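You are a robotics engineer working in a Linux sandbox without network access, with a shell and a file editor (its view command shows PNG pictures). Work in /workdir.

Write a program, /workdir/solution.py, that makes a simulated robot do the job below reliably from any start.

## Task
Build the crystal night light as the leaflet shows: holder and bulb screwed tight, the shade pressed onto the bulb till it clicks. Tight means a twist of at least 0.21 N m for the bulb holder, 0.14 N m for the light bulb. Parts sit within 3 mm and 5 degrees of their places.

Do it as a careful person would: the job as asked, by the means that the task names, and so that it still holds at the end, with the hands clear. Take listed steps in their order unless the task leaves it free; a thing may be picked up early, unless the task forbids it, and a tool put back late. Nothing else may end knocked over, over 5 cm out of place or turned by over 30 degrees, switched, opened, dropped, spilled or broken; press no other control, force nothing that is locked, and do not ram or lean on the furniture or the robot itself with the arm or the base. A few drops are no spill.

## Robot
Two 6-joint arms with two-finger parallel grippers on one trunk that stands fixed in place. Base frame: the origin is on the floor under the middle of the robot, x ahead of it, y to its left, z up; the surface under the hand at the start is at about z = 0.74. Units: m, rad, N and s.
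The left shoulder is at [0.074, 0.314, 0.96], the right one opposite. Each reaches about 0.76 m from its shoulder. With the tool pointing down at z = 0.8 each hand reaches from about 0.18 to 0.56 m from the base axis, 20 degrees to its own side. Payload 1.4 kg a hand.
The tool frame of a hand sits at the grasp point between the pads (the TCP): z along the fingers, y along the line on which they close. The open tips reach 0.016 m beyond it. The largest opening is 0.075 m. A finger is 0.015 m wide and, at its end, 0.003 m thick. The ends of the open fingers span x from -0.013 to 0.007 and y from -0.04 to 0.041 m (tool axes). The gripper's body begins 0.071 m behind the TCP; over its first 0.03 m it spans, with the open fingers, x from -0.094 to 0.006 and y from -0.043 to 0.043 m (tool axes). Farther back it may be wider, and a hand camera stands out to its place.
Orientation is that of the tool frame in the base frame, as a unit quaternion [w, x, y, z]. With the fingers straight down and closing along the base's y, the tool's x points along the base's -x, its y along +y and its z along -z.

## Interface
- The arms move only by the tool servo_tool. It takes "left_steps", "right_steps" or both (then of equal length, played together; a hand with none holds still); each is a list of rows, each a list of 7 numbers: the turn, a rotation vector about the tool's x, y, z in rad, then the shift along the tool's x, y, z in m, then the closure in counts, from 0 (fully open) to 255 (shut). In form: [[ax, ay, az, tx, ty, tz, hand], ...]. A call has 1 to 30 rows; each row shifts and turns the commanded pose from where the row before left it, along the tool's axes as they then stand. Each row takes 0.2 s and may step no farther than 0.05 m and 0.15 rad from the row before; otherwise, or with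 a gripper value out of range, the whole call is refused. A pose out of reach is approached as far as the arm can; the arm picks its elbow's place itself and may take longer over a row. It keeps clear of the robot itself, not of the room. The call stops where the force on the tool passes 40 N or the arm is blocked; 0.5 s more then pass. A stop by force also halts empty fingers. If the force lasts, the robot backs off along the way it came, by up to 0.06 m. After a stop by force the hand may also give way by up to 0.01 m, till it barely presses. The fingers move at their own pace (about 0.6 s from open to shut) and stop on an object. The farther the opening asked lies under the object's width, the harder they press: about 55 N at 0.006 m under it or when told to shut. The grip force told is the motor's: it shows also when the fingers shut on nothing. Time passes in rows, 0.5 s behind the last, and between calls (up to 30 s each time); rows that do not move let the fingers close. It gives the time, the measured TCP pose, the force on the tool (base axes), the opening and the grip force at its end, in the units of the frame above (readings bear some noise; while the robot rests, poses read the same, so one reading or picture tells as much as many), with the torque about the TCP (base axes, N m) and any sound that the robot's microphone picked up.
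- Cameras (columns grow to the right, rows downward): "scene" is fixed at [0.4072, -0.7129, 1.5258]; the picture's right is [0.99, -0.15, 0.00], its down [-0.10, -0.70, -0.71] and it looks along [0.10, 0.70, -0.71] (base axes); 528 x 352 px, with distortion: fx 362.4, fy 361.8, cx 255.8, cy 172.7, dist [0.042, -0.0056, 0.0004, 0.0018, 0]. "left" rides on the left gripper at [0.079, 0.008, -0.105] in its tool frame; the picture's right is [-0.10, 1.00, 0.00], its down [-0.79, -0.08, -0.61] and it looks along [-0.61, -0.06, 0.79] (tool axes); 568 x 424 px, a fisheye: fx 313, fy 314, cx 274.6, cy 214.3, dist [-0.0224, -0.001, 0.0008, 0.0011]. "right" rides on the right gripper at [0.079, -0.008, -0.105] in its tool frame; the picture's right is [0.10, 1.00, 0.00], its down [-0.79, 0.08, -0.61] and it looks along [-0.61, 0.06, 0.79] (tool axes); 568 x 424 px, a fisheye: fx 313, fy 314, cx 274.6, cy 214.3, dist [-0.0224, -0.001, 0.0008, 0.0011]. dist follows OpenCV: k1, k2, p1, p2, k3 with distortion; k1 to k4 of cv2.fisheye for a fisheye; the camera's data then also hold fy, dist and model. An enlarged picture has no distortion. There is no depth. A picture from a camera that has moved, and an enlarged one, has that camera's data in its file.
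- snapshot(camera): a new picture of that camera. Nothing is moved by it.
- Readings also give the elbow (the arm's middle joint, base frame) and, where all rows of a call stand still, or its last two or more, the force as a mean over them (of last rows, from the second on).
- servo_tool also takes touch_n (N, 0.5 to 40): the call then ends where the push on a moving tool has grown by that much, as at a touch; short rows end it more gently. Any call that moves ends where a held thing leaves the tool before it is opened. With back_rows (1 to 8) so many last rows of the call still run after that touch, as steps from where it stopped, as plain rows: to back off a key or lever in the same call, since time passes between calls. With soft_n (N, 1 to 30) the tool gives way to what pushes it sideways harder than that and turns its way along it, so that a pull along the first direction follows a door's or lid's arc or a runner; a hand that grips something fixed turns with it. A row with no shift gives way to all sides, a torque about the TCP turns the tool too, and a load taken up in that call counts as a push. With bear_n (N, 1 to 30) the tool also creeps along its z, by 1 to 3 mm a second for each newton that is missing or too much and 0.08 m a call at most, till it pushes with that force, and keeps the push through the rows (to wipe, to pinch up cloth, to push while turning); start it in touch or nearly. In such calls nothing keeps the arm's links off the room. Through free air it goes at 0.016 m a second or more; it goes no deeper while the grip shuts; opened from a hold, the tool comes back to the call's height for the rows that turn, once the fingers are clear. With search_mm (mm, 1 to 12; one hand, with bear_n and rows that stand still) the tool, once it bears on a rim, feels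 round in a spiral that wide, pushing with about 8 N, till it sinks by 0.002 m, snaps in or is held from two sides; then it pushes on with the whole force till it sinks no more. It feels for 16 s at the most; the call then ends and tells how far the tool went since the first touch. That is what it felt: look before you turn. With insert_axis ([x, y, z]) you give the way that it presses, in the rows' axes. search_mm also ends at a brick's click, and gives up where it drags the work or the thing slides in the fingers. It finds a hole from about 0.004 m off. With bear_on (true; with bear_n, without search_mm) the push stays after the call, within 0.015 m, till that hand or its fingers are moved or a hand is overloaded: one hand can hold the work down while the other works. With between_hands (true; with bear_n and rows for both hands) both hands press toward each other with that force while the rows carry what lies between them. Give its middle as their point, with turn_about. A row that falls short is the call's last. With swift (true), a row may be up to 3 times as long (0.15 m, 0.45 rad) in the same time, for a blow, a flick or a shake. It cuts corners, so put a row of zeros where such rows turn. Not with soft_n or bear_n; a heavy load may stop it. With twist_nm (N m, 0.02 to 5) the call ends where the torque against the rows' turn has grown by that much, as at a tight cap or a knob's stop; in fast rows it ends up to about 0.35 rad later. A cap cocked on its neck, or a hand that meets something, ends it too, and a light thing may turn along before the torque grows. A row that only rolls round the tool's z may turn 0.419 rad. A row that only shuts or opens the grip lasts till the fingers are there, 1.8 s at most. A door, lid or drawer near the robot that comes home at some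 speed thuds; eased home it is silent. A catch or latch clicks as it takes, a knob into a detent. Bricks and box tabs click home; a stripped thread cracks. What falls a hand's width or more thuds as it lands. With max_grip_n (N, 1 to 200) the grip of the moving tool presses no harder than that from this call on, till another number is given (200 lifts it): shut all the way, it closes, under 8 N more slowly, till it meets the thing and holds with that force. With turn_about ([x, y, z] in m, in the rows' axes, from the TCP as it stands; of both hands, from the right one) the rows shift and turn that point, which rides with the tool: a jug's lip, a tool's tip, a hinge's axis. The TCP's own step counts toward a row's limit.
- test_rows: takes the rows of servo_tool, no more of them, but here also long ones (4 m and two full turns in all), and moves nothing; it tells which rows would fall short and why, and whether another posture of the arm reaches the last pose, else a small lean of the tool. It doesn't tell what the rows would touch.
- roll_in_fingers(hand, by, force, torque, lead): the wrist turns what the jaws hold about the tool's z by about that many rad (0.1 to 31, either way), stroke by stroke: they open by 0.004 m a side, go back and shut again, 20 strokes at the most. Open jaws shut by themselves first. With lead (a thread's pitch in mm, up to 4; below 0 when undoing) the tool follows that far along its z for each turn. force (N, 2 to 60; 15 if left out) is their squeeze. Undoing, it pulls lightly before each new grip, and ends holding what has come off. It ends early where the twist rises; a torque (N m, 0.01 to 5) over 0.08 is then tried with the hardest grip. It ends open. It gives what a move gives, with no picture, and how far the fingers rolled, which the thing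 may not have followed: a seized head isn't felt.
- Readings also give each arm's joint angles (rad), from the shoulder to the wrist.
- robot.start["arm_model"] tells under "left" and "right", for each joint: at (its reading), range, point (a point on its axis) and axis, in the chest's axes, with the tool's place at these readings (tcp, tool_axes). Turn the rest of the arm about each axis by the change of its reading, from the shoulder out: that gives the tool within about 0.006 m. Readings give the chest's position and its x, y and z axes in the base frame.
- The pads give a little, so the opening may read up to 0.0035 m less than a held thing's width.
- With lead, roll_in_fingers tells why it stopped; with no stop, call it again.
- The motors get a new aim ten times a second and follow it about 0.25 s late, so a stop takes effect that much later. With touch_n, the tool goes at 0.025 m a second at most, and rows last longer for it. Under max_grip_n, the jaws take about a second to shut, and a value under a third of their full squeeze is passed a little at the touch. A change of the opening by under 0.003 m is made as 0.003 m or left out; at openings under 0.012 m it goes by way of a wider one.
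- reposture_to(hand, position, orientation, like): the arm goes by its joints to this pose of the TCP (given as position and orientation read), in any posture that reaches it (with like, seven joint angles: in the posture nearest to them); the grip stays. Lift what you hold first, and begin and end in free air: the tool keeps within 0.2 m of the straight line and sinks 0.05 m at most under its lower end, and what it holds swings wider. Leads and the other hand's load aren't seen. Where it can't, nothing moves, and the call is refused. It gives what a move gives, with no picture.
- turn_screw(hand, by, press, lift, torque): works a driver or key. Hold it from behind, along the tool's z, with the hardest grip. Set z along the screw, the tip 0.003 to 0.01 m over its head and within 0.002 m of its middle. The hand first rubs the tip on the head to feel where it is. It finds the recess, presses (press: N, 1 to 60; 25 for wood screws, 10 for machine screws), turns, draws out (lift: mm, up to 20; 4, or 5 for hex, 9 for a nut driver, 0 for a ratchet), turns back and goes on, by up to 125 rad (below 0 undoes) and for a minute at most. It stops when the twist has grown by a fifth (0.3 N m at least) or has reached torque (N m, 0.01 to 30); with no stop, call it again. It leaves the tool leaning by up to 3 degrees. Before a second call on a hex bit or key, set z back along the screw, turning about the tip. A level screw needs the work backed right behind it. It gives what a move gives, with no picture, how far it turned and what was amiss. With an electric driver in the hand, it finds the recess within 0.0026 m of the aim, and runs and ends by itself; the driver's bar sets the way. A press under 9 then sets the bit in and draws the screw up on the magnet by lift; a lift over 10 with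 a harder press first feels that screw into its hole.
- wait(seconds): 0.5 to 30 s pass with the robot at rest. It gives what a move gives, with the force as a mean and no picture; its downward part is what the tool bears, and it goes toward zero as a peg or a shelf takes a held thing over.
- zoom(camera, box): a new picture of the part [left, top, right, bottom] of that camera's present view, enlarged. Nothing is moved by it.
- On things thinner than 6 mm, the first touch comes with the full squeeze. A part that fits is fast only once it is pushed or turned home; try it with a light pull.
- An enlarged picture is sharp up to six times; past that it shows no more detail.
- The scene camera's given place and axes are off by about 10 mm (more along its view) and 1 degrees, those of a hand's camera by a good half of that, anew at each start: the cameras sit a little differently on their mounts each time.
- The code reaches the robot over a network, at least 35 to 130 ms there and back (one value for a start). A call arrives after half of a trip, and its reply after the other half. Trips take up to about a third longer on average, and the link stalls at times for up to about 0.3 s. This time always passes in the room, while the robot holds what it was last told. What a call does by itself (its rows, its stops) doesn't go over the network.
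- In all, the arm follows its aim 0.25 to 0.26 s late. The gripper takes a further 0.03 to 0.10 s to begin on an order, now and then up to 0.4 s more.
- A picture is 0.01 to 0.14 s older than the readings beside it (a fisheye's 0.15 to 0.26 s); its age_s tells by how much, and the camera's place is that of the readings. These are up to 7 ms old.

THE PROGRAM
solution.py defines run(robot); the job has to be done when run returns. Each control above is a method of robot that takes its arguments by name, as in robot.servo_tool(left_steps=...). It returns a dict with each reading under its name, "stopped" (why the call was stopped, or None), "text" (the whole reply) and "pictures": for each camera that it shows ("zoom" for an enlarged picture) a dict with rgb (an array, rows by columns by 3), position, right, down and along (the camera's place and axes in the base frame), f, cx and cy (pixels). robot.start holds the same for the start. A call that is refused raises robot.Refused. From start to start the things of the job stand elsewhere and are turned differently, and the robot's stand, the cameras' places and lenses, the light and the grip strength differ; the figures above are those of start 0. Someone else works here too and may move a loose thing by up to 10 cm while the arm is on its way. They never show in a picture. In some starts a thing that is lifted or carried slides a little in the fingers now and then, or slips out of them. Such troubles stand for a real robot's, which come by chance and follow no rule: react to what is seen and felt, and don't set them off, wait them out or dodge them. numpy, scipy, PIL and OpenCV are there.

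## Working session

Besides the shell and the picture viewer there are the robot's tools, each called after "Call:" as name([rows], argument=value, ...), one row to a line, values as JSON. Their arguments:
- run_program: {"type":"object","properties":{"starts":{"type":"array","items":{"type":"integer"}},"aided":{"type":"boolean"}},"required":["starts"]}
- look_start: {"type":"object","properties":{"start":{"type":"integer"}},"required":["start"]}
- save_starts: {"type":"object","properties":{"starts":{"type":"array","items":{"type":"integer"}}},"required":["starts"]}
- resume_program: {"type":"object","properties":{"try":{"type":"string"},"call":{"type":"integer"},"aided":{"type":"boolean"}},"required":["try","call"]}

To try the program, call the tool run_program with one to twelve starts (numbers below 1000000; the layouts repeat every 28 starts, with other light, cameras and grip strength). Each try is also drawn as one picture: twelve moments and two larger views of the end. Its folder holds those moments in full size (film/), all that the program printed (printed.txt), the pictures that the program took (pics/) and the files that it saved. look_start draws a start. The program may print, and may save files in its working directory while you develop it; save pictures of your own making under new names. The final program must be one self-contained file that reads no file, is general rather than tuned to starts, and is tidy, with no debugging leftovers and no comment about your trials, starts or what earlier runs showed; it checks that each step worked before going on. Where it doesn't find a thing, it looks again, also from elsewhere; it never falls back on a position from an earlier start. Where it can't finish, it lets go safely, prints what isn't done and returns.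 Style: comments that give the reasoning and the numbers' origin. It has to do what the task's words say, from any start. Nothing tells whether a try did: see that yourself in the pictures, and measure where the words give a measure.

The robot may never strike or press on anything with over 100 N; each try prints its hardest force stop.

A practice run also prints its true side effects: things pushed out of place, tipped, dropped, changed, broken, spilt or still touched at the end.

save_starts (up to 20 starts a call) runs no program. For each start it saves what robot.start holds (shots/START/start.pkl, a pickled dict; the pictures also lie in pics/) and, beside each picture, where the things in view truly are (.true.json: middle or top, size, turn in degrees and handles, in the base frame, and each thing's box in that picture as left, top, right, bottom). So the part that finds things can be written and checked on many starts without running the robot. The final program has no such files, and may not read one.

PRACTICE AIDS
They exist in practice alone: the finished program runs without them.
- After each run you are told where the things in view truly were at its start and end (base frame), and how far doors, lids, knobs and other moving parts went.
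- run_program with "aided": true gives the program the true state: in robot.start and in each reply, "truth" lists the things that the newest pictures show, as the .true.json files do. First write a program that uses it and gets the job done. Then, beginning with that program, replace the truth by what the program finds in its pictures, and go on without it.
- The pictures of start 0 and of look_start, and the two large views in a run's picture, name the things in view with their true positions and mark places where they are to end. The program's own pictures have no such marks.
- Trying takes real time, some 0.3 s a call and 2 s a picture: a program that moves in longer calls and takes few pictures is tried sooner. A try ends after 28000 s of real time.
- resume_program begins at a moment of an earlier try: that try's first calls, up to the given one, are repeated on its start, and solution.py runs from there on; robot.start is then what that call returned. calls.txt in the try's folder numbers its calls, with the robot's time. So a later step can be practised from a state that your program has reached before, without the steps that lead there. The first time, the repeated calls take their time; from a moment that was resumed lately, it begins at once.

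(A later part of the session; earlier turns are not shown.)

```bash
cd /workdir && cat src/ga_map.py
```

```text
# ----------------------------------------------------------------------------------------------
# The table seen from above: where each part may be, the boards and the table's edge
# ----------------------------------------------------------------------------------------------
CELL = 0.002
GRID = np.stack(np.meshgrid(np.arange(0.15, 0.8, CELL), np.arange(-0.68, 0.68, CELL), [0.0], indexing="ij"), -1)[:, :, 0]


class Looks:
    """How a part shows from above: its radius there and its middle's usual height (m); its colour against the table's, as the
    logarithms of brightness, red over blue and excess of green; how far each of these may be off
    (twice what different light makes of them); the mix of them in which it stands out, and by how
    much at least; and the tilts (degrees) at which it can rest, on the level or over a board's edge."""

    def __init__(self, size, height, colour, bounds, mix, contrast, tilts):
        self.size, self.height, self.colour, self.bounds = size, height, np.array(colour), np.array(bounds)
        self.mix, self.contrast, self.tilts = np.array(mix, np.float32), contrast, tilts


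WARM, DARK, BRIGHT = (0, 1, 3), (-1, 0, 0), (1, 1, 0)
LOOKS = {  # large things first, since a small one's likeness can be found in them
    SHADE: Looks(0.062, 0.055, (-1.0, 0.41, 0.08), (0.7, 0.25, 0.07), WARM, 0.2, (0, 104)),
    FOOT: Looks(0.052, 0.0, (-1.0, 0.54, 0.04), (0.6, 0.25, 0.04), WARM, 0.25, (0,)),
    DISH: Looks(0.034, 0.018, (-1.0, 1.05, 0.26), (0.9, 0.7, 0.18), WARM, 0.5, (0, 18, 150)),
    BULB: Looks(0.022, 0.022, (0.15, 0.05, -0.01), (0.3, 0.17, 0.03), BRIGHT, 0.08, (70,)),
    HOLDER: Looks(0.02, 0.021, (-1.55, 0.03, 0.0), (0.7, 0.28, 0.035), DARK, 0.35, (0, 90, 180)),
    COLLAR: Looks(0.017, 0.012, (-1.1, 0.56, 0.04), (0.7, 0.22, 0.04), WARM, 0.3, (0, 22, 90, 180)),
    SLEEVE: Looks(0.017, 0.022, (-0.8, 0.46, -0.02), (0.8, 0.24, 0.03), WARM, 0.15, (0, 90)),
    BEAD: Looks(0.012, 0.012, (-0.9, 0.85, 0.22), (0.8, 0.45, 0.12), WARM, 0.5, (0, 40, 90)),
    LARGE_BALL: Looks(0.023, 0.026, (-0.45, 0.11, 0.045), (0.6, 0.22, 0.03), WARM, 0.07, (0,)),
    SMALL_BALL: Looks(0.019, 0.022, (-0.45, 0.11, 0.045), (0.6, 0.22, 0.03), WARM, 0.07, (0,)),
}
# The boards' pegs and socket block, which hold nothing: (ahead, left, width, height) from the middle, mm.
STUDS = {"left": [(-75, 70, 9, 10), (-75, -70, 9, 10), (-51, 0, 9, 10), (54, 70, 9, 10), (54, -70, 9, 10), (69, 0, 9, 10)],
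         "right": [(-75, 61, 31, 14), (-75, -51, 9, 10)]}
BOARD_HALF = (0.13, 0.12, BOARD / 2)


def top_view(view, height):
    """The picture's colours laid on the level plane at that height; NaN where it isn't seen."""
    points = GRID + height * UP
    u = view.project(points)
    seen = view.usable(u) & ~view.covered(points) & (unit(view.eye - points)[..., 2] > 0.42)
    seen = cv2.erode(seen.astype(np.uint8), np.ones((7, 7))) > 0
    r, g, b = cv2.split(np.log(cv2.remap(cv2.GaussianBlur(view.rgb, (0, 0), 0.8), u.astype(np.float32), None, cv2.INTER_LINEAR) + 4))
    colours = np.dstack([(r + g + b) / 3, r - b, g - (r + b) / 2])
    # The bare table is the brightest wide surface.
    middle = colours[seen & (np.abs(GRID[..., 0] - 0.42) < 0.2) & (np.abs(GRID[..., 1]) < 0.55)]
    colours -= np.median(middle[middle[:, 0] > np.quantile(middle[:, 0], 0.7)], 0)
    return np.where(seen[..., None], colours, np.nan)


def blanked(top, view, height, things):
    """A top view with those things painted over in the table's colour."""
    mask = np.zeros(view.free.shape, np.uint8)
    for thing in things:
        cv2.fillConvexPoly(mask, cv2.convexHull(np.round(view.project(thing.hull())).astype(np.int32)), 1)
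    hidden = cv2.remap(cv2.dilate(mask, np.ones((3, 3))), view.project(GRID + height * UP).astype(np.float32), None, cv2.INTER_NEAREST)
    return top * (hidden == 0)[..., None]


def smoothed(image, width):
    """Local mean that leaves out NaN; NaN where too little is known."""
    known = np.isfinite(image).astype(np.float32)
    weight = cv2.GaussianBlur(known, (0, 0), width / CELL)
    return np.where(weight > 0.7, cv2.GaussianBlur(np.nan_to_num(image), (0, 0), width / CELL) / (weight + 1e-6), np.nan)


def blobs(shape, top):
    """Places where something of a part's size and colour stands out from all round it, best first."""
    looks = LOOKS[shape]
    signal = top @ looks.mix
    inside, width = np.nan_to_num(smoothed(signal, 0.5 * looks.size), nan=-9), int(looks.size / CELL) * 2 + 1
    inside[GRID[..., 0] < 0.18] = -9  # the robot's own beam reaches 0.171 m ahead
    found = []
    for i, k in np.argwhere((inside == cv2.dilate(inside, np.ones((width, width)))) & (inside > -9)):
        near = np.s_[max(i - width, 0):i + width, max(k - width, 0):k + width]
        out = np.linalg.norm(GRID[near] - GRID[i, k], axis=2) / looks.size + 0 * signal[near]
        disc, ring = out < 0.9, (out > 1.3) & (out < 1.7)
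        if ring.sum() > 20:
            # The part may fill only half the disc, and a neighbour a quarter of the ring.
            colour = np.median(top[near][disc & (signal[near] >= np.median(signal[near][disc]))], 0)
            off = np.abs(colour - looks.colour) / looks.bounds
            if off.max() < 1 and colour @ looks.mix - np.quantile(signal[near][ring], 0.75) > looks.contrast:
                found.append((norm(off), GRID[i, k] + (TABLE + looks.height) * UP))
    return [place for _, place in sorted(found, key=lambda f: f[0])]


def merged(tops):
    """The median of several top views."""
    count = np.isfinite(tops).sum(0, keepdims=True)
    return np.take_along_axis(np.sort(tops, 0), count // 2 * (count > 1), 0)[0]


def find_board(top, side):
    """The board on that side: the rectangle that is most clearly darker and bluer just inside its rim."""
    blue = np.nan_to_num(np.clip(-top[..., 1] - 0.4 * top[..., 0], 0.08, 0.26) - 0.17)
    mine = (np.abs(GRID[..., 1] * MIRROR[side][1] - 0.28) < 0.2) & (np.abs(GRID[..., 0] - 0.44) < 0.18)
    patch = np.stack(np.meshgrid(*[np.arange(-100, 101) * CELL] * 2, [0.0], indexing="ij"), -1)[:, :, 0]

    def best(yaw):
        out = Box([0, 0, 0], BOARD_HALF, turn(UP * yaw)).outside(patch)
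        stamp = (np.clip(-out / CELL, -1, 1) * np.exp(-(out / 0.02) ** 2)).astype(np.float32)
        score = cv2.filter2D(blue, -1, stamp, borderType=cv2.BORDER_CONSTANT) * mine
        return score.max(), score.argmax(), yaw

    rough = max(best(yaw) for yaw in np.arange(-44, 45, 4) * DEG)[2]
    _, cell, yaw = max(best(rough + more) for more in np.arange(-3, 3.1, 0.5) * DEG)
    return Box(GRID.reshape(-1, 3)[cell] + (TABLE + BOARD / 2) * UP, BOARD_HALF, turn(UP * yaw))


def front_edge(top):
    """How far ahead the table begins; before it lies the floor, which is dark and brown."""
    light = (top[..., 0] - top[..., 1])[:, np.abs(GRID[0, :, 1]) < 0.5]
    floor = (light < -0.75).sum(1) >= (light > -0.75).sum(1)
    return GRID[np.argmin(floor), 0, 0]


def find_leaflet(views):
    """The leaflet, as a box with a centimetre to spare.  It is an A3 sheet that leans back by 28 degrees,
    ruled into four by three panels, with a big circle in the last."""
    lean = turn([0, 28 * DEG, 0])
    _, side, slope = lean.T
    lines = np.array([(y * side + z * slope, side) for y in np.linspace(-0.19, 0.19, 8) for z in (0.003, 0.094, 0.182, 0.268)]
                     + [(y * side + z * slope, slope) for y in np.linspace(-0.206, 0.206, 5) for z in np.linspace(0.03, 0.25, 6)]
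                     + [((0.035 * np.cos(a) - 0.152) * side + (0.035 * np.sin(a) + 0.046) * slope, np.cos(a) * slope - np.sin(a) * side)
                        for a in np.arange(12) * 30 * DEG])
    places = np.stack(np.meshgrid(np.arange(0.5, 0.82, 0.008), np.arange(-0.3, 0.3, 0.008), [TABLE]), -1).reshape(-1, 1, 3)

    def best(yaw):
        points, ways = np.moveaxis(lines @ turn(UP * yaw).T, 1, 0)
        score = sum(view.agreement(places + points, ways, 2, 2.0) for view in views)
        return score.max(), score.argmax(), yaw

    _, n, yaw = max(best(yaw) for yaw in np.arange(-27, 28, 3) * DEG)
    axes = turn(UP * yaw) @ lean
    return Box(places[n, 0] + axes @ [0.04, 0, 0.149], [0.05, 0.22, 0.159], axes)


# ----------------------------------------------------------------------------------------------
# Finding things
# ----------------------------------------------------------------------------------------------
# Places to look from, for the left hand: x, y, z of the TCP, heading and lean (degrees).  They are
# over the rod's tip, cover the table's half, and turn each joint both ways for the calibration.
LOOKOUTS = [(0.26, 0.3, 0.99, 0, 0), (0.42, 0.3, 0.98, 0, 5), (0.38, 0.25, 0.98, 70, 0), (0.36, 0.38, 0.98, -80, 0),
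            (0.32, 0.15, 1.0, -45, 12), (0.3, 0.42, 0.98, 25, 5), (0.46, 0.2, 0.99, -10, 20)]
OWN = {"left": [FOOT] + STACK, "right": [FOOT, HOLDER, BULB, SHADE]}  # what lies in front of each arm
# More places for a thing that has got away: far ahead, far out, close to the robot and in the middle.
OUTPOSTS = [(0.5, 0.4, 0.98, 15, 20), (0.32, 0.47, 0.98, 55, 25), (0.24, 0.12, 1.0, -70, 5), (0.42, 0.05, 1.01, -35, 25)]
# Leans and headings aside (degrees) for a close look from above and from the side.
FROM_ABOVE = [(10, 0), (5, -70), (5, 70), (25, 0), (25, -50), (25, 50), (40, 0), (45, -70), (45, 70), (45, -35), (45, 35), (55, 0)]
FROM_THE_SIDE = [(50, 0), (50, -40), (50, 40), (60, 0)]


class Finder(Eyes):
    def __init__(self, robot):
        super().__init__(robot)
        self.views = {}  # each arm's pictures from its lookouts

    def knows(self, shape):
        return shape in self.room.things and self.room.things[shape].score > 0

    def identify(self, view, shape, centre, doubt, step):
        """The best fit of a part near that place, whichever way it rests."""
        if shape is FOOT:  # it carries along what is on its rod
            view.screens = [Thing(s, centre + HEIGHTS[s] * UP, UP) for s in self.lamp[1:]]
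        return self.match(view, shape, centre, tilted(LOOKS[shape].tilts, step), doubt, 0.05 if shape is FOOT else 0.2)

    def in_the_open(self, point, eye, things):
        """Whether a point is neither in nor behind one of those things, the leaflet with its drawings or a wall."""
        sight = np.linspace(point, eye, 80)
        return all(t.distance(sight).min() > 0 for t in things + self.room.walls)

    def confirm(self, arm, rough, least, doubt):
        """Enlarges what may be a part.  If it fits with more than that score, and its size in the picture puts
        it within doubt (m) of the table, the part is taken to be there; gives that fit, or None."""
        shape, things = rough.shape, self.room.things
        view = arm.zoom(rough.centre, 1.3 * shape.size + 0.006)
        fit = self.identify(view, shape, rough.centre, 0.005 + 0.15 * shape.size, 15)
        thing = Thing(shape, fit.centre, UP if shape is FOOT else fit.axis, fit.score)
        thing.mark = Mark(*self.room.rest_height(thing))
        self.show(view, [fit], "new", fit.centre * 1000, angle(fit.axis, UP) / DEG, (fit.centre[2] - thing.mark.height) * 1000, rough.score, least)
        if fit.score < least or abs(fit.centre[2] - thing.mark.height) > doubt:
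            return None
        if shape in things:
            arm.cal.forget(things[shape].mark)
        things[shape] = thing
        arm.cal.note(view, fit, thing.mark)
        if shape is FOOT:
            self.shift_lamp(fit.centre)
        return fit

    def scan(self, arm, shapes, doubt):
        """Takes a picture and looks in it for those parts in turn, each within doubt (m) of its place if it has one."""
        view, height = arm.snapshot(), TABLE + 0.02
        top = top_view(view, height)
        taken = [t for s, t in self.placed().items() if s not in shapes and not (s in self.lamp and FOOT in shapes)]
        for shape in shapes:
            known = self.room.things[shape] if self.knows(shape) else None
            wide, shown, near, others = 0.008 + 0.45 * shape.size, 0.4 if shape is FOOT and self.lamp[1:] else 0.7, [], []
            for place in blobs(shape, blanked(top, view, height, taken)):
                if norm(place - view.eye) < 0.55 and self.in_the_open(place + 0.015 * UP, view.eye, taken):
                    (near if known and norm(flat(known.centre - place)) < doubt + shape.radius / 2 else others).append(place)
            fits = [self.match(view, shape, place, [known.axis], wide) for place in near]
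            best = max((f for f in fits if f.score > 0.5 and f.shown > shown), key=lambda f: f.score, default=None)
            if best:
                arm.cal.note(view, best, known.mark)
                sight = best.centre - view.eye
                known.centre = view.eye + sight * (known.centre[2] - view.eye[2]) / sight[2]
            fits = [self.identify(view, shape, place, wide, 30) for place in others[:5] if not best or known.score < 0.68]
            for rough in sorted((f for f in fits if f.score > 0.42 and f.shown > shown), key=lambda f: -f.score)[:2]:
                # Likenesses fit with up to 0.57, the parts themselves with 0.6 to 0.9.  One elsewhere has to
                # fit better than the first, unless that is gone and may have been moved there.
                moved = known and not best and norm(known.centre - rough.centre) < 0.13
                fit = self.confirm(arm, rough, 0.6 if moved else known.score + 0.03 if known else 0.48 if shape is FOOT else 0.56, doubt)
                if fit:
                    known, best = self.room.things[shape], fit
            view.screens = []
            if best:
                taken.append(Thing(shape, best.centre, best.axis))
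        self.show(view, [Fit(t.shape, t.centre, t.axis) for t in taken], "scan", quiet=True)
        return view

    def comb(self, arm, shape, point):
        """Looks for a part's outline all round a point, since its colour doesn't stand out on or against another."""
        others = [t for s, t in self.placed().items() if not (s in self.lamp and shape is FOOT)]
        for x, y in sorted(product((-1, 0, 1), repeat=2), key=np.linalg.norm):
            place = np.r_[point[:2] + 0.08 * np.array([x, y]), TABLE + LOOKS[shape].height]
            if arm.sees(place, 0.45) and not self.knows(shape):
                view = arm.zoom(place, shape.size + 0.045)
                view.screens = [t for t in others if norm(flat(t.centre - place)) < 0.2]
                rough = self.identify(view, shape, place, 0.045, 25)
                self.show(view, [rough], "comb", rough.centre * 1000)
                if rough.score > 0.5 and rough.shown > 0.5 and self.in_the_open(rough.centre + 0.003 * UP, view.eye, others):
                    self.confirm(arm, rough, 0.6, 0.03)

    def visit(self, arm, p, rot):
        """Takes the hand to a pose to look from, if it can go there with room to spare."""
        q = arm.cal.joints(p, rot)
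        if joint_room(q) < 0.04 or arm.clearance(q) < 0.025:
            return False
        try:
            arm.route(q)
        except Trouble:
            return False
        arm.travel(q, rest=2)
        return True

    def lookouts(self, arm, places, point=None):
        """Takes the hand to each of those lookouts in turn; given a point, to those that face it first."""
        mirror = MIRROR[arm.side]
        poses = [(np.array(place[:3]) * mirror, attitude(place[3] * DEG * mirror[1], place[4] * DEG)) for place in places]
        if point is not None:
            poses.sort(key=lambda pose: angle(pose[1].T @ (point - pose[0]) - arm.cal.eye, CLEAR_SIGHT))
        return (pose for pose in poses if self.visit(arm, *pose))

    def close_looks(self, arm, thing, ways):
        """Takes the camera near to a thing, in each of those ways in turn."""
        for lean, aside in ways:
            rot = attitude(arm.heading(thing.centre) + aside * DEG, lean * DEG)
            if self.visit(arm, thing.centre - rot @ (arm.cal.eye + (0.16 + 2 * thing.shape.size) * CLEAR_SIGHT), rot):
                yield lean, aside

    def calibrate(self, arm):
        places = arm.cal.solve()
        for thing in self.room.things.values():
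            thing.centre = places.get(thing.mark, thing.centre)

    def survey(self, arm):
        """Calibrates the arm and maps its half of the table."""
        views = []
        for _ in self.lookouts(arm, LOOKOUTS):
            if not arm.cal.tips:
                arm.grip(WIDEST)
                self.find_fingertips(arm)
                arm.grip(0)  # shut fingers hide less
                self.calibrate(arm)
            # Errors of 6 degrees misplace a thing by 5 cm at first.
            views.append(self.scan(arm, [s for s in LOOKS if s in OWN[arm.side]], 0.05 if len(views) < 3 else 0.025))
            self.calibrate(arm)
        if not arm.cal.tips or len(arm.cal.sightings) < 6:
            raise Trouble("the %s camera has seen too little to guide its hand" % arm.side)
        for view in views:
            (view.eye, view.axes), view.tool = arm.cal.camera(view.q), arm.cal.tool(view.q)
        top = merged([top_view(view, TABLE + BOARD / 2) for view in views])
        self.room.add_board(find_board(top, arm.side), STUDS[arm.side])
        self.room.front = max(self.room.front, front_edge(top))
        for shape in self.room.things.keys() & OWN[arm.side]:
            thing = self.room.things[shape]
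            thing.mark.height, thing.mark.doubt = self.room.rest_height(thing)
        self.calibrate(arm)
        self.views[arm.side] = views

    def map_table(self):
        """Surveys both halves of the table, and notes what the hands must keep off."""
        for arm in (self.right, self.left):
            if arm.side not in self.views:
                if self.views:
                    arm.other.park()
                self.survey(arm)
        leaflet = find_leaflet(self.views["right"] + self.views["left"])
        self.say("leaflet", leaflet.centre * 1000, np.arctan2(*leaflet.axes[1::-1, 0]) / DEG)
        # The table stands against a wall on the left, which leaves room for the board and the parts round it.
        wall = max(0.58, self.room.boards[1].centre[1] + 0.27)
        self.room.walls += [leaflet, Box([0.4, wall + 0.1, 1], [1, 0.1, 1])]
        for thing in self.room.things.values():
            if leaflet.distance(thing.centre) < -0.005:  # one of its drawings
                thing.score = 0

    def owner(self, shape):
        return self.left if shape in OWN["left"] else self.right

    def neighbours(self, point):
        """The parts that lie loose round a point, the large ones first."""
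        held = [arm.held.thing.shape for arm in (self.left, self.right) if arm.held]
        return [s for s in LOOKS if self.knows(s) and s not in held and (s not in self.lamp or not self.lamp[1:])
                and norm(flat(self.room.things[s].centre - point)) < 0.25]

    def locate(self, shape):
        """Searches the table for a thing whose place isn't known, beginning where it was last."""
        owner, last = self.owner(shape), self.room.things.get(shape)
        point = last and np.r_[last.centre[:2], TABLE]
        self.say("LOCATE", shape.name)
        for arm in (owner, owner.other):
            arm.other.park()
            arm.closure = 255
            for n, _ in enumerate(self.lookouts(arm, LOOKOUTS + OUTPOSTS, point)):
                # A part that has fallen may have pushed others aside.
                self.scan(arm, (self.neighbours(point) if last and shape is not FOOT else []) + [shape], 0.025)
                if last and n in (1, 2, 3):
                    self.comb(arm, shape, point)
                if self.knows(shape):
                    self.truth(shape)
                    return
        raise Trouble("the %s can't be found" % shape.name)

    def look_round(self, arm, centre):
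        """Checks from above that the loose things round a point have stayed put."""
        arm.other.park()
        arm.closure = 255
        if next(self.lookouts(arm, LOOKOUTS, centre), None):
            self.scan(arm, self.neighbours(centre), 0.025)

    def inspect(self, arm, thing):
        """Looks at a part from near, and from more sides till it is plain which way its axis points."""
        shape, looks = thing.shape, []

        def margin(axis):
            """By how much the fits with that axis beat the others, over all looks."""
            total = 0
            for fits in looks:
                along = np.array([f.axis @ axis for f in fits])
                same = (np.abs(along) if GRIPS[shape].either_end else along) > np.cos(20 * DEG)
                scores = np.array([f.score for f in fits])
                total += max(scores[same], default=scores.min()) - max(scores[~same], default=0.45)
            return total

        for _ in self.close_looks(arm, thing, FROM_ABOVE):
            view = self.close_up(arm, shape, thing.centre, 0.016)
            fit = self.identify(view, shape, thing.centre, 0.016, 15)
            self.show(view, [fit], "inspect", (fit.centre - thing.centre) * 1000, angle(fit.axis, UP) / DEG, angle(fit.axis, thing.axis) / DEG)
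            if fit.score < 0.5:
                if looks:
                    continue
                raise Lost(shape)
            thing.centre = fit.centre
            looks.append(mouths(view, fit) if shape in BALLS else [fit, self.match(view, shape, fit.centre, [-fit.axis], 0.004)])
            best = max((f for fits in looks for f in fits), key=lambda f: margin(f.axis) + 0.01 * f.score)
            thing.axis = best.axis
            self.say("  margin", margin(best.axis), [round(f.score, 2) for f in looks[-1]], angle(best.axis, UP) / DEG)
            if margin(best.axis) > 0.08 or len(looks) == 6:
                break
        if GRIPS[shape].either_end and thing.axis[2] < 0:
            thing.axis = -thing.axis
        if angle(thing.axis, UP) < 4 * DEG:  # as near as it can be told, it stands flat
            thing.axis = UP
```

```bash
cd /workdir && cat src/h_hands.py
```

```text
# ----------------------------------------------------------------------------------------------
# Taking things and putting them down
# ----------------------------------------------------------------------------------------------
ANY_LEAN = np.array([-130, 131]) * DEG
# Where on the pads (x, z) the part may sit, from the safest place to the corner of the fingers.
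SEATS = np.array([(-2, 0, 4), (-1, 0, 8), (0, 0, 10), (0.8, 0, 11.5), (1.4, 0, 12.5), (2, 0, 13.4)]) * 1e-3


class Grasp:
    def __init__(self, p, rot, hold, cost, seat):
        self.p, self.rot, self.hold, self.cost = p, rot, hold, cost
        self.kind = (round(lean_of(hold.axis) / DEG), seat)  # grasps of one kind hold the part alike


class Hands(Finder):
    def __init__(self, robot):
        super().__init__(robot)
        self.tried = {}

    def grasps(self, arm, thing, leans):
        """The ways to take a thing at such leans that are in reach and clear of the rest, cheapest first."""
        shape, grip = thing.shape, GRIPS[thing.shape]
        ends = [thing.axis, -thing.axis] if grip.either_end else [thing.axis]
        yaws = np.array([turn(UP * a) for a in np.arange(0, 360, 10) * DEG])
        local = (yaws[:, None] @ np.array([attitude(0, a) for a in np.arange(*leans, 5 * DEG)])).reshape(-1, 3, 3)
        rot = np.concatenate([np.c_[np.array(across(a)).T, a] @ local for a in ends])
        axis = np.repeat(ends, len(local), 0)
        keep = (rot[:, 2, 2] < 0.05) & (np.abs(rot[:, 2, 1]) < 0.3) & (joint_room(arm.cal.joints(thing.centre, rot)) > -0.1)
        i, k = np.repeat(np.flatnonzero(keep), len(SEATS)), np.tile(np.arange(len(SEATS)), keep.sum())
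        rot, axis = rot[i], axis[i]
        p = thing.centre + axis * grip.place - np.einsum("nij,nj->ni", rot, SEATS[k])
        q = arm.cal.joints(p, rot)
        room = np.minimum(joint_room(q), joint_room(arm.cal.joints(p + 0.045 * UP, rot)))
        rot, axis, p, q, room, k = (a[room > 0.08] for a in (rot, axis, p, q, room, k))
        if not len(q):
            return []
        centres, radii = arm.spheres(q, grip.opening, load=False)
        tips = np.r_[TIPS, np.zeros(len(radii) - len(TIPS), bool)]
        floor = self.room.floor_distance(centres) - radii
        others = self.room.distance(centres, [shape]) - radii
        itself = (thing.distance(centres) - radii).min(1)
        low, near, far = floor[:, tips].min(1), others[:, tips].min(1), np.minimum(floor, others)[:, ~tips].min(1)
        ok = (low > 0.0008) & (near > 0.001) & (far > 0.004) & (itself > 0.001)
        cost = (0.25 * k + 300 * over_by(0.0025, low) + 400 * over_by(0.006, near) + 100 * over_by(0.02, far)
                + 4 * over_by(0.4, room) + 4 * np.abs(rot[:, 2, 1]) + 0.3 * np.abs(q[:, 5]))
        for failed in self.tried.get(shape, []):  # a grasp that has not worked is not tried again soon
            cost += 1.5 * (np.linalg.norm(rot - failed, axis=(1, 2)) < 0.5)
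        return [Grasp(p[n], rot[n], Hold(thing, rot[n].T @ (thing.centre - p[n]), rot[n].T @ axis[n]), cost[n], k[n])
                for n in np.argsort(cost) if ok[n]]

    def take(self, arm, grasp):
        """Goes over the thing, looks at it on the way down, grips it and lifts it.

        It stops short and gives False if, seen from near, the thing is turned otherwise than planned.
        """
        thing, rot, seat = grasp.hold.thing, grasp.rot, grasp.hold.centre
        grip, planned = GRIPS[thing.shape], thing.axis
        sign = np.sign(planned @ rot @ grasp.hold.axis)
        self.tried.setdefault(thing.shape, []).append(rot)
        arm.closure = closure_for(grip.opening)
        arm.travel(arm.reach(grasp.p + 0.045 * UP, rot), rest=2)
        for height, doubt in ((0.016, 0.012), (0.004, 0.004)):
            self.measure(arm, thing, doubt)
            if angle(thing.axis, planned) > 10 * DEG:
                self.tried[thing.shape].pop()
                return False
            arm.line(thing.centre - rot @ seat + height * UP, rot, 0.012)
        self.measure(arm, thing, 0.003)
        n = arm.nudges
        self.say("at grasp", arm.settle(thing.centre - rot @ seat, rot, seat, 0.0012, 0.0009, 0.035), arm.nudges - n, (arm.pose()[0] - thing.centre + rot @ seat) * 1000)
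        arm.grip(0, grip.force)
        self.say("gripped", arm.opening, arm.reply[arm.side + "_grasp_force"])
        if abs(arm.opening - grip.width + 0.001) > 0.0035:
            raise Trouble("the %s is not squarely between the fingers" % thing.shape.name)
        p, rot = arm.pose()
        arm.held = Hold(thing, rot.T @ (thing.centre - p) * [1, 0, 1], unit(rot.T @ thing.axis * sign * [1, 0, 1]))
        arm.back_off(0.04 * UP)
        self.check_hold(arm)
        self.tried[thing.shape].pop()
        return True

    def let_go(self, arm):
        arm.grip(GRIPS[arm.unload().shape].opening)

    def free_spots(self, arm, thing):
        """Level places with room round them, those that suit the arm and lie near the thing first."""
        x, y = np.meshgrid(np.arange(max(0.26, self.room.front + 0.07), 0.56, 0.02), np.arange(-0.46, 0.46, 0.02))
        spots = np.c_[x.ravel(), y.ravel(), [TABLE + 0.012] * x.size]
        edges = np.min([np.abs(b.outside(spots)) for b in self.room.boards], 0)
        space = self.room.distance(spots, [thing.shape]) - thing.shape.reach
        cost = (10 * np.abs(arm.span(spots) - 0.37) + 60 * over_by(0.05, space) + 10 * over_by(0.12, np.abs(spots[:, 1]))
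                + 2 * np.linalg.norm(flat(thing.centre - spots), axis=1))
        found = []
        for n in np.argsort(cost):
            if edges[n] > thing.shape.reach + 0.005 and space[n] > 0.02 and all(norm(spots[n] - s) > 0.06 for s in found):
                found.append(spots[n])
        return [np.r_[s[:2], self.room.level(s)] for s in found[:5]]

    def rests(self, user, thing, tilt):
        """Ways for a thing to rest at free spots: standing if it can, or else lying at that tilt with
        its top as near to the robot's side as the wrist may allow."""
        shape = thing.shape
        ways = [(0.0, 0)] * (shape is not BULB) + [(tilt, a) for a in (180, 130, -130, 95, -95, 60, -60, 0) if tilt > 0.3]
        spots = self.free_spots(user, thing)
        for tilt, azimuth in ways:
            for spot in spots:
                axis = leaning(tilt, user.heading(spot) + azimuth * DEG)
                yield Thing(shape, spot + shape.depth(axis) * UP, axis)

    def lying_tilt(self, thing):
        """A ball rests at any tilt; a thing that is upside down can only be laid on its side at first."""
        return GRIPS[thing.shape].lying or min(angle(thing.axis, UP), np.pi / 2)

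    def best_grasp(self, arm, thing, fitness):
        """The cheapest grasp, counting what the fitness function makes of its hold; None if there is none."""
        grasps = self.grasps(arm, thing, GRIPS[thing.shape].leans)
        holds = {grasp.kind[0]: grasp.hold for grasp in reversed(grasps)}
        # The hold will come out a few degrees off the plan, and should still do then.
        extra = {lean: fitness(hold) + 2 * sum(np.isinf(fitness(pivoted(hold, by * DEG))) for by in (-4, 4))
                 for lean, hold in holds.items()}
        for grasp in grasps:
            grasp.cost += extra[grasp.kind[0]]
        return min((g for g in grasps if np.isfinite(g.cost)), key=lambda g: g.cost, default=None)

    def plan_shift(self, user, thing, fitness):
        """An arm, its grasp and its way to put the thing down, so that the user arm can then take it
        for the lamp, with the cost of the worst of the three grasps; failing that, any shift."""
        best = (np.inf, None, None, None)
        for arm in (user, user.other):
            picks = {g.kind: g for g in reversed(self.grasps(arm, thing, ANY_LEAN))}
            for there in self.rests(user, thing, self.lying_tilt(thing)) if picks else ():
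                pairs = [(picks[g.kind], g) for g in self.grasps(arm, there, ANY_LEAN) if g.kind in picks]
                if pairs:
                    pick, drop = min(pairs, key=lambda pair: pair[0].cost + pair[1].cost)
                    then = self.best_grasp(user, there, fitness)
                    cost = max(pick.cost, drop.cost, then.cost if then else 20) + 0.5 * (arm is not user)
                    best = min(best, (cost, arm, pick, drop), key=lambda plan: plan[0])
                    if cost < max(2.5, pick.cost + 0.6):
                        return best
        return best

    def put_down(self, arm, there, rot):
        """Sets the thing in the hand down at that place, with the tool turned about like rot."""
        hold, shape = arm.held, there.shape
        axis, hand = there.axis * np.sign(there.axis @ rot @ hold.axis), hand_spheres(GRIPS[shape].opening)
        level = self.room.level(there.centre)

        def over(height):
            """The pose in which the thing, or else the hand, is that far over the surface."""
            now = swing(rot @ hold.axis, axis) @ rot if angle(rot @ hold.axis, axis) < 0.2 else rot
            depth = max(shape.depth(now @ hold.axis), np.max(hand[:, 3] - (hand[:, :3] - hold.centre) @ now[2]) + 0.001)
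            return np.r_[there.centre[:2], level + depth + height] - now @ hold.centre, now

        arm.travel(arm.reach(*over(0.03)), rest=2)
        try:
            self.check_hold(arm)
        except Trouble:
            pass  # the fingers still feel it, and it has to go down all the same
        arm.line(*over(0.006), 0.012)
        arm.settle(*over(0.0), hold.centre, 0.004, 0.001, 0.03, 4)
        self.let_go(arm)
        arm.back_off(0.045 * UP)

    def set_aside(self, arm):
        """Puts down whatever the hand holds at a free spot, as nearly at rest as the hold allows."""
        hold, shape, options = arm.held, arm.held.thing.shape, []
        self.say("SET ASIDE", shape.name)
        for spot, aside, lean in product(self.free_spots(arm, hold.thing), range(-120, 121, 30), range(-40, 71, 5)):
            rot = attitude(arm.heading(spot) + aside * DEG, lean * DEG)
            axis = rot @ hold.axis
            there = Thing(shape, spot + shape.depth(axis) * UP, axis)
            q = arm.cal.joints(there.centre - rot @ hold.centre + np.outer([0, 0.045], UP), rot)
            if joint_room(q).min() > 0.12:
                tilt = np.arccos(abs(axis[2])) if GRIPS[shape].either_end else angle(axis, UP)
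                # It should stand, or else lie, and the hand should not have to let it fall for want of room.
                fall = over_by(0.001, arm.clearance(q[0], GRIPS[shape].opening, load=False))
                cost = 4 * min(tilt + (shape is BULB), abs(tilt - (GRIPS[shape].lying or np.pi / 2)) + 0.3) + 300 * fall
                options.append((cost + 4 * over_by(0.35, joint_room(q).min()) + 0.1 * abs(aside * DEG), there, rot))
        if not options:
            raise Trouble("there is no place to put the %s down" % shape.name)
        self.put_down(arm, *min(options, key=lambda option: option[0])[1:])

    def examine(self, user, shape):
        """Finds out just how a loose part lies, with the camera that gets nearest to it."""
        if not self.knows(shape):
            self.locate(shape)
        centre = self.room.things[shape].centre
        arm = user.other if user.span(centre) > max(0.68, user.other.span(centre)) else user
        self.look_round(arm, centre)
        self.inspect(arm, self.room.things[shape])

    def plan_fetch(self, user, thing, fitness, keen):
        """The next move toward getting a part into that hand: an arm, its grasp and, unless that is the
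        hold wanted, how to put down again what it takes.  If keen, a poor grasp is bettered by a shift."""
        pick = self.best_grasp(user, thing, fitness)
        plan = (pick.cost if pick else np.inf, user, pick, None)
        if not pick or keen and pick.cost > 3.5:
            shift = self.plan_shift(user, thing, fitness)
            plan = shift if shift[0] + 1 < plan[0] else plan
        if not plan[2] and thing.shape in BALLS:  # a ball can be brought nearer without regard to its bore
            thing.axis = UP
            plan = self.plan_shift(user, thing, fitness)
        loose = [self.room.things[s] for s in self.neighbours(thing.centre) if s not in (thing.shape, FOOT)]
        for other in sorted(loose, key=lambda t: t.distance(thing.centre)):
            if not plan[2] and other.distance(thing.centre) < thing.shape.reach + 0.03:  # it may be in the way
                self.examine(user, other.shape)
                plan = self.plan_shift(user, self.room.things[other.shape], lambda hold: 0.0)
        if not plan[2]:
            raise Trouble("there is no way to take the %s" % thing.shape.name)
        self.say("=== grasp", plan[2].hold.thing.shape.name, plan[1].side, "shift" if plan[3] else "", plan[0], plan[2].kind, angle(plan[2].rot[:, 2], -UP) / DEG)
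        return plan[1:]

    def fetch(self, user, shape, fitness):
        """Gets a part into that hand, in a hold for which the fitness function gives a finite cost."""
        for arm in (user, user.other):
            if arm.held and not (arm is user and arm.held.thing.shape is shape and np.isfinite(fitness(arm.held))):
                self.set_aside(arm)
        shifts, examined = 0, False
        for _ in range(8):
            if user.held:
                return
            if not examined:
                self.examine(user, shape)
            arm, pick, drop = self.plan_fetch(user, self.room.things[shape], fitness, shifts < 2)
            self.truth(shape)
            arm.other.park()
            examined = True
            if self.take(arm, pick) and drop:
                self.put_down(arm, drop.hold.thing, drop.rot)
                shifts, examined = shifts + 1, False
        if not user.held:
            raise Trouble("the %s could not be taken" % shape.name)
```

```bash
cd /workdir && cat src/i_build.py
```

```text
# ----------------------------------------------------------------------------------------------
# Placing the foot and stacking the parts on its rod
# ----------------------------------------------------------------------------------------------
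def pivot_needed(hold, depth):
    """How far the hand has to lean over so that a rod that deep through the part misses the gripper."""
    for by in np.arange(0, 60, 1) * DEG:
        rod = hold.centre + np.linspace(0, depth, 30)[:, None] * pivoted(hold, by).axis
        if np.min(np.linalg.norm(rod[:, None] - BODY[:, :3], axis=2) - BODY[:, 3]) > 0.015:
            return by
    return by


class Builder(Hands):
    def leeway(self, spots):
        """The room that the foot would have at those places: to the boards and the table's edge, and to the parts."""
        edges = [b.outside(spots) for b in self.room.boards] + [spots[..., 0] - self.room.front]
        parts = [np.linalg.norm(flat(spots - t.centre), axis=-1) - (s.radius if s is SHADE else s.reach)
                 for s, t in self.room.things.items() if s not in self.lamp]
        return np.min(edges, 0) - FOOT.radius, np.min(parts + [1 + 0 * edges[0]], 0) - FOOT.radius

    def site_cost(self, spots):
        """How badly a place suits the lamp, about 1 for each centimetre.

        From the arms' kinematics: the shade can be pressed with 25 N up to 0.42 m from a first joint,
        the right hand turns far enough up to 0.5 m, and the left gets over the rod up to 0.55 m.
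        """
        left, right = self.left.span(spots), self.right.span(spots)
        edges, parts = self.leeway(spots)
        return (100 * (over_by(np.minimum(left, right), 0.42) + over_by(right, 0.5) + over_by(left, 0.55)
                       + over_by(0.34, np.minimum(left, right)) + over_by(0.3, spots[..., 0]) + over_by(0.015, edges))
                + 40 * (over_by(right, 0.42) + over_by(left, 0.5) + over_by(0.04, parts)) + 300 * over_by(0.0, edges))

    def plan_drag(self, site):
        """An arm, a hold on the rod and a heading with which the foot can be drawn to that site."""
        foot, plans = self.room.things[FOOT], []
        top = HEIGHTS[self.lamp[-1]] + self.lamp[-1].top if self.lamp[1:] else 0
        stops = np.linspace(foot.centre, site, 6)
        # Held higher than 0.1 m, the foot would tip before it slides.
        for arm, height, lean, aside in product((self.right, self.left), (0.07, 0.085, 0.1), (64, 70), range(-60, 61, 15)):
            hold, yaw = hold_at(foot, lean * DEG, height, SEATS[0]), arm.heading(stops[3]) + aside * DEG
            p, rot = upright(hold, stops, yaw)
            q = arm.cal.joints(np.r_[[p[0] - 0.05 * unit(flat(rot[:, 2])) + 0.02 * UP], p, [p[-1] - 0.04 * unit(flat(rot[:, 2]))]], rot)
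            if height > top + 0.02 and joint_room(q).min() > 0.12:
                gap = arm.clearance(q, 0.05, self.lamp).min()
                if gap > 0.01:
                    cost = 30 * height + 150 * over_by(0.025, gap) + 3 * over_by(0.4, joint_room(q).min()) + abs(aside) / 100
                    plans.append((cost, arm, hold, yaw))
        return min(plans, key=lambda plan: plan[0])[1:] if plans else None

    def plan_site(self):
        """A better site that the foot can be drawn to in a straight line, and how; None if there is none."""
        here = self.room.things[FOOT].centre
        x, y = np.meshgrid(np.arange(0.26, 0.52, 0.01), np.arange(-0.24, 0.24, 0.01))
        sites = np.c_[x.ravel(), y.ravel(), [here[2]] * x.size]
        edges, parts = self.leeway(np.linspace(here, sites, 16))
        clear = (edges.min(0) >= min(0.006, edges[0, 0] - 0.001)) & (parts.min(0) >= min(0.012, parts[0, 0] - 0.001))
        cost = np.where(clear, self.site_cost(sites) + 4 * np.linalg.norm(sites - here, axis=1), np.inf)
        for n in np.argsort(cost)[:40:3]:
            if cost[n] < self.site_cost(here) - 1.5:
                plan = self.plan_drag(sites[n])
                if plan:
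                    return (sites[n],) + plan
        return None

    def view_lamp(self, arm):
        """Finds the foot anew from near."""
        foot = self.room.things[FOOT]
        if next(self.close_looks(arm, foot, FROM_ABOVE[3:]), None):
            self.measure(arm, foot, 0.02, 0.45)

    def place_foot(self):
        """Draws the foot by its rod to where both arms can work on the lamp, unless it stands there."""
        for _ in range(3):
            if not self.knows(FOOT):
                self.locate(FOOT)
            plan = self.plan_site()
            if not plan:
                return
            site, arm, hold, yaw = plan
            foot, height = hold.thing, (SEATS[0] - hold.centre) @ hold.axis
            self.say("=== drag", arm.side, foot.centre * 1000, site * 1000, height, lean_of(hold.axis) / DEG, self.site_cost(foot.centre), self.site_cost(site))
            arm.other.park()
            self.view_lamp(arm)
            p, rot = upright(hold, foot.centre, yaw)
            back = -unit(flat(rot[:, 2]))
            arm.closure = closure_for(0.05)
            arm.travel(arm.reach(p + 0.05 * back + 0.02 * UP, rot), rest=2)
            view = self.close_up(arm, SHAFT, foot.centre + (height + 0.01) * UP, 0.015)
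            fit = self.match(view, SHAFT, foot.centre + (height + 0.01) * UP, [UP], 0.012, 0.02)
            self.show(view, [fit], "shaft", (fit.centre - foot.centre) * 1000)
            if fit.score < 0.6:
                raise Lost(FOOT)
            arm.line(*upright(hold, foot.centre, yaw), 0.015)
            arm.grip(0, 40)
            self.say("  rod gripped", arm.opening)
            if abs(arm.opening - 0.009) > 0.0035:
                raise Lost(FOOT)
            # The soft arm trails by a centimetre or two under the foot's friction, so it aims that far ahead.
            ahead = np.zeros(3)
            for stop in list(np.linspace(foot.centre, site, 2 + int(norm(site - foot.centre) / 0.04))[1:]) + [site]:
                arm.line(*upright(hold, stop + ahead, yaw), 0.01)
                p, rot = arm.pose()
                self.shift_lamp(p + rot @ SEATS[0])
                ahead += np.clip(0.8 * flat(stop - foot.centre), -0.015, 0.015)
                self.say("  dragged", (p + rot @ SEATS[0] - stop - height * UP) * 1000, ahead * 1000)
                self.truth(FOOT)
            arm.relax()
            arm.grip(0.05)
            arm.back_off(0.04 * back + 0.01 * UP)
            self.view_lamp(arm)
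            self.truth(FOOT)

    def way_down(self, hold):
        """The cost of taking a part down the rod in that hold, the best heading for it, and how far
        over its seat it must be let go so that the hand stays clear of what lies around."""
        arm, shape, foot = self.left, hold.thing.shape, self.room.things[FOOT].centre
        if abs(lean_of(hold.axis) - np.mean(GRIPS[shape].leans)) > np.ptp(GRIPS[shape].leans) / 2 + 0.1:
            return np.inf, 0, 0
        late = pivoted(hold, pivot_needed(hold, ROD_TOP - HEIGHTS[shape]))
        gaps, best = np.array([0.002, 0.012, 0.022, 0.035, 0.06]), (np.inf, 0, 0)
        for yaw in arm.heading(foot) + np.arange(-70, 71, 10) * DEG:
            top = arm.cal.joints(*upright(hold, foot + (ROD_TOP + 0.025 - shape.bottom) * UP, yaw))
            p, rot = upright(late, foot + HEIGHTS[shape] * UP, yaw)
            p = p + gaps[:, None] * UP
            q = arm.cal.joints(np.array([p, p - (shape.radius + 0.022) * unit(flat(rot[:, 2])) + 0.012 * UP]), rot)
            room = min(joint_room(top), joint_room(q).min())
            if room > 0.06:
                clear = arm.clearance(q, GRIPS[shape].opening, self.lamp + [shape], load=False).min(0)
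                cost = np.where(clear > 0.005, 40 * gaps + 50 * over_by(0.02, clear), np.inf)
                cost += 4 * over_by(0.35, room) + 0.5 * abs(yaw - arm.heading(foot)) + abs(lean_of(hold.axis) - 42 * DEG)
                best = min(best, (cost.min(), yaw, gaps[cost.argmin()]))
        return best

    def thread(self):
        """Slips the part in the left hand over the rod and guides it down to its seat."""
        arm, hold = self.left, self.left.held
        shape = hold.thing.shape
        cost, yaw, gap = self.way_down(hold)
        self.say("way", cost, (yaw - arm.heading(self.room.things[FOOT].centre)) / DEG, gap)
        if not np.isfinite(cost):
            raise Trouble("the %s sits badly in the fingers" % shape.name)
        tip = np.r_[self.room.things[FOOT].centre[:2], TABLE + ROD_TOP]

        def over(height):
            """The pose that holds the part's lower end at that height over the rod's tip."""
            return upright(hold, tip + (height - shape.bottom) * UP, yaw)

        arm.travel(arm.reach(*over(0.025)), rest=2)
        self.check_hold(arm)
        tip = self.find_rod(arm, tip, 0.014)
        arm.line(*over(0.014), 0.012)
        arm.settle(*over(0.012), hold.centre, 0.0015, 0.003)
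        self.check_hold(arm, 0.003)
        tip = self.find_rod(arm, tip, 0.003)
        for height in (0.005, -0.004):
            n = arm.nudges
            self.say("  step", height, arm.settle(*over(height), hold.centre + shape.bottom * hold.axis, 0.0008, 0.002, 0.04, 8 if height > 0 else 4), arm.nudges - n, (arm.pose()[0] + arm.pose()[1] @ (hold.centre + shape.bottom * hold.axis) - tip - height * UP) * 1000)
        arm.line(*over(-0.015), 0.008)
        self.say("  down", (arm.pose()[0] - over(-0.015)[0]) * 1000)
        self.truth(shape, FOOT)
        # A part that has missed the tip holds the hand back, or gives way in the fingers.
        if arm.pose()[0][2] - over(-0.015)[0][2] > 0.008 or self.check_hold(arm, 0.003) > 0.005:
            arm.line(*over(0.025), 0.012)
            raise Trouble("the %s has not gone onto the rod" % shape.name)
        seat = HEIGHTS[shape] + gap - ROD_TOP + shape.bottom
        try:
            by = pivot_needed(hold, ROD_TOP - HEIGHTS[shape])
            if by:
                # With a light grip the hand can lean over, while the rod keeps the part upright.
                height = max(seat, shape.bottom - 0.05)
                arm.line(*over(height), 0.008)
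                arm.grip(0, 6)
                hold.axis = pivoted(hold, by).axis
                arm.line(*over(height), 0.02, hold.centre, swing_step=0.05)
                self.say("  pivot", by / DEG, (arm.pose()[0] - over(height)[0]) * 1000, arm.opening)
            arm.line(*over(seat), 0.012)
            self.say("  seat", (arm.pose()[0] - over(seat)[0]) * 1000, arm.opening)
        finally:
            arm.held = None
            hold.thing.centre, hold.thing.axis, hold.thing.score = tip + (HEIGHTS[shape] - ROD_TOP) * UP, UP, 0
            arm.grip(GRIPS[shape].opening)
            arm.back_off(0.012 * UP - (shape.radius + 0.022) * unit(flat(arm.pose()[1][:, 2])))
        self.truth(shape, FOOT)
        if not self.seen_on_lamp(arm, shape):
            raise Lost(shape)

    def seen_on_lamp(self, arm, shape, raised=0.0):
        """Tells whether a part that was last at the lamp sits on it, about raised (m) over its final
        height.  If so, it counts as part of the lamp from now on."""
        foot, thing = self.room.things[FOOT].centre, self.room.things.get(shape)
        if not thing or norm(flat(thing.centre - foot)) > 0.03:
            return False
        place = np.r_[foot[:2], TABLE + HEIGHTS[shape] + raised]
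        for _ in chain([None] * bool(arm.sees(place)), self.close_looks(arm, Thing(shape, place, UP), FROM_THE_SIDE)):
            view = self.close_up(arm, shape, place, 0.012)
            fit = self.match(view, shape, place, [UP], 0.012, 0.03)
            self.show(view, [fit], "on lamp", (fit.centre - place) * 1000)
            # So far over the table the calibration leaves heights unsure by up to a centimetre.
            if fit.score > 0.5 and fit.shown > 0.35 and abs(fit.centre[2] - place[2]) < 0.01:
                self.room.things[shape] = Thing(shape, fit.centre, UP)
                self.lamp.append(shape)
                self.shift_lamp(fit.centre)
                return True
        return False

    def stack(self, shape):
        """Puts the next part on the rod."""
        if not self.knows(FOOT):
            self.locate(FOOT)
        if self.knows(shape) or not self.seen_on_lamp(self.left, shape):
            if not self.left.held:
                self.place_foot()
            self.fetch(self.left, shape, lambda hold: self.way_down(hold)[0])
            self.right.park()
            self.thread()
```

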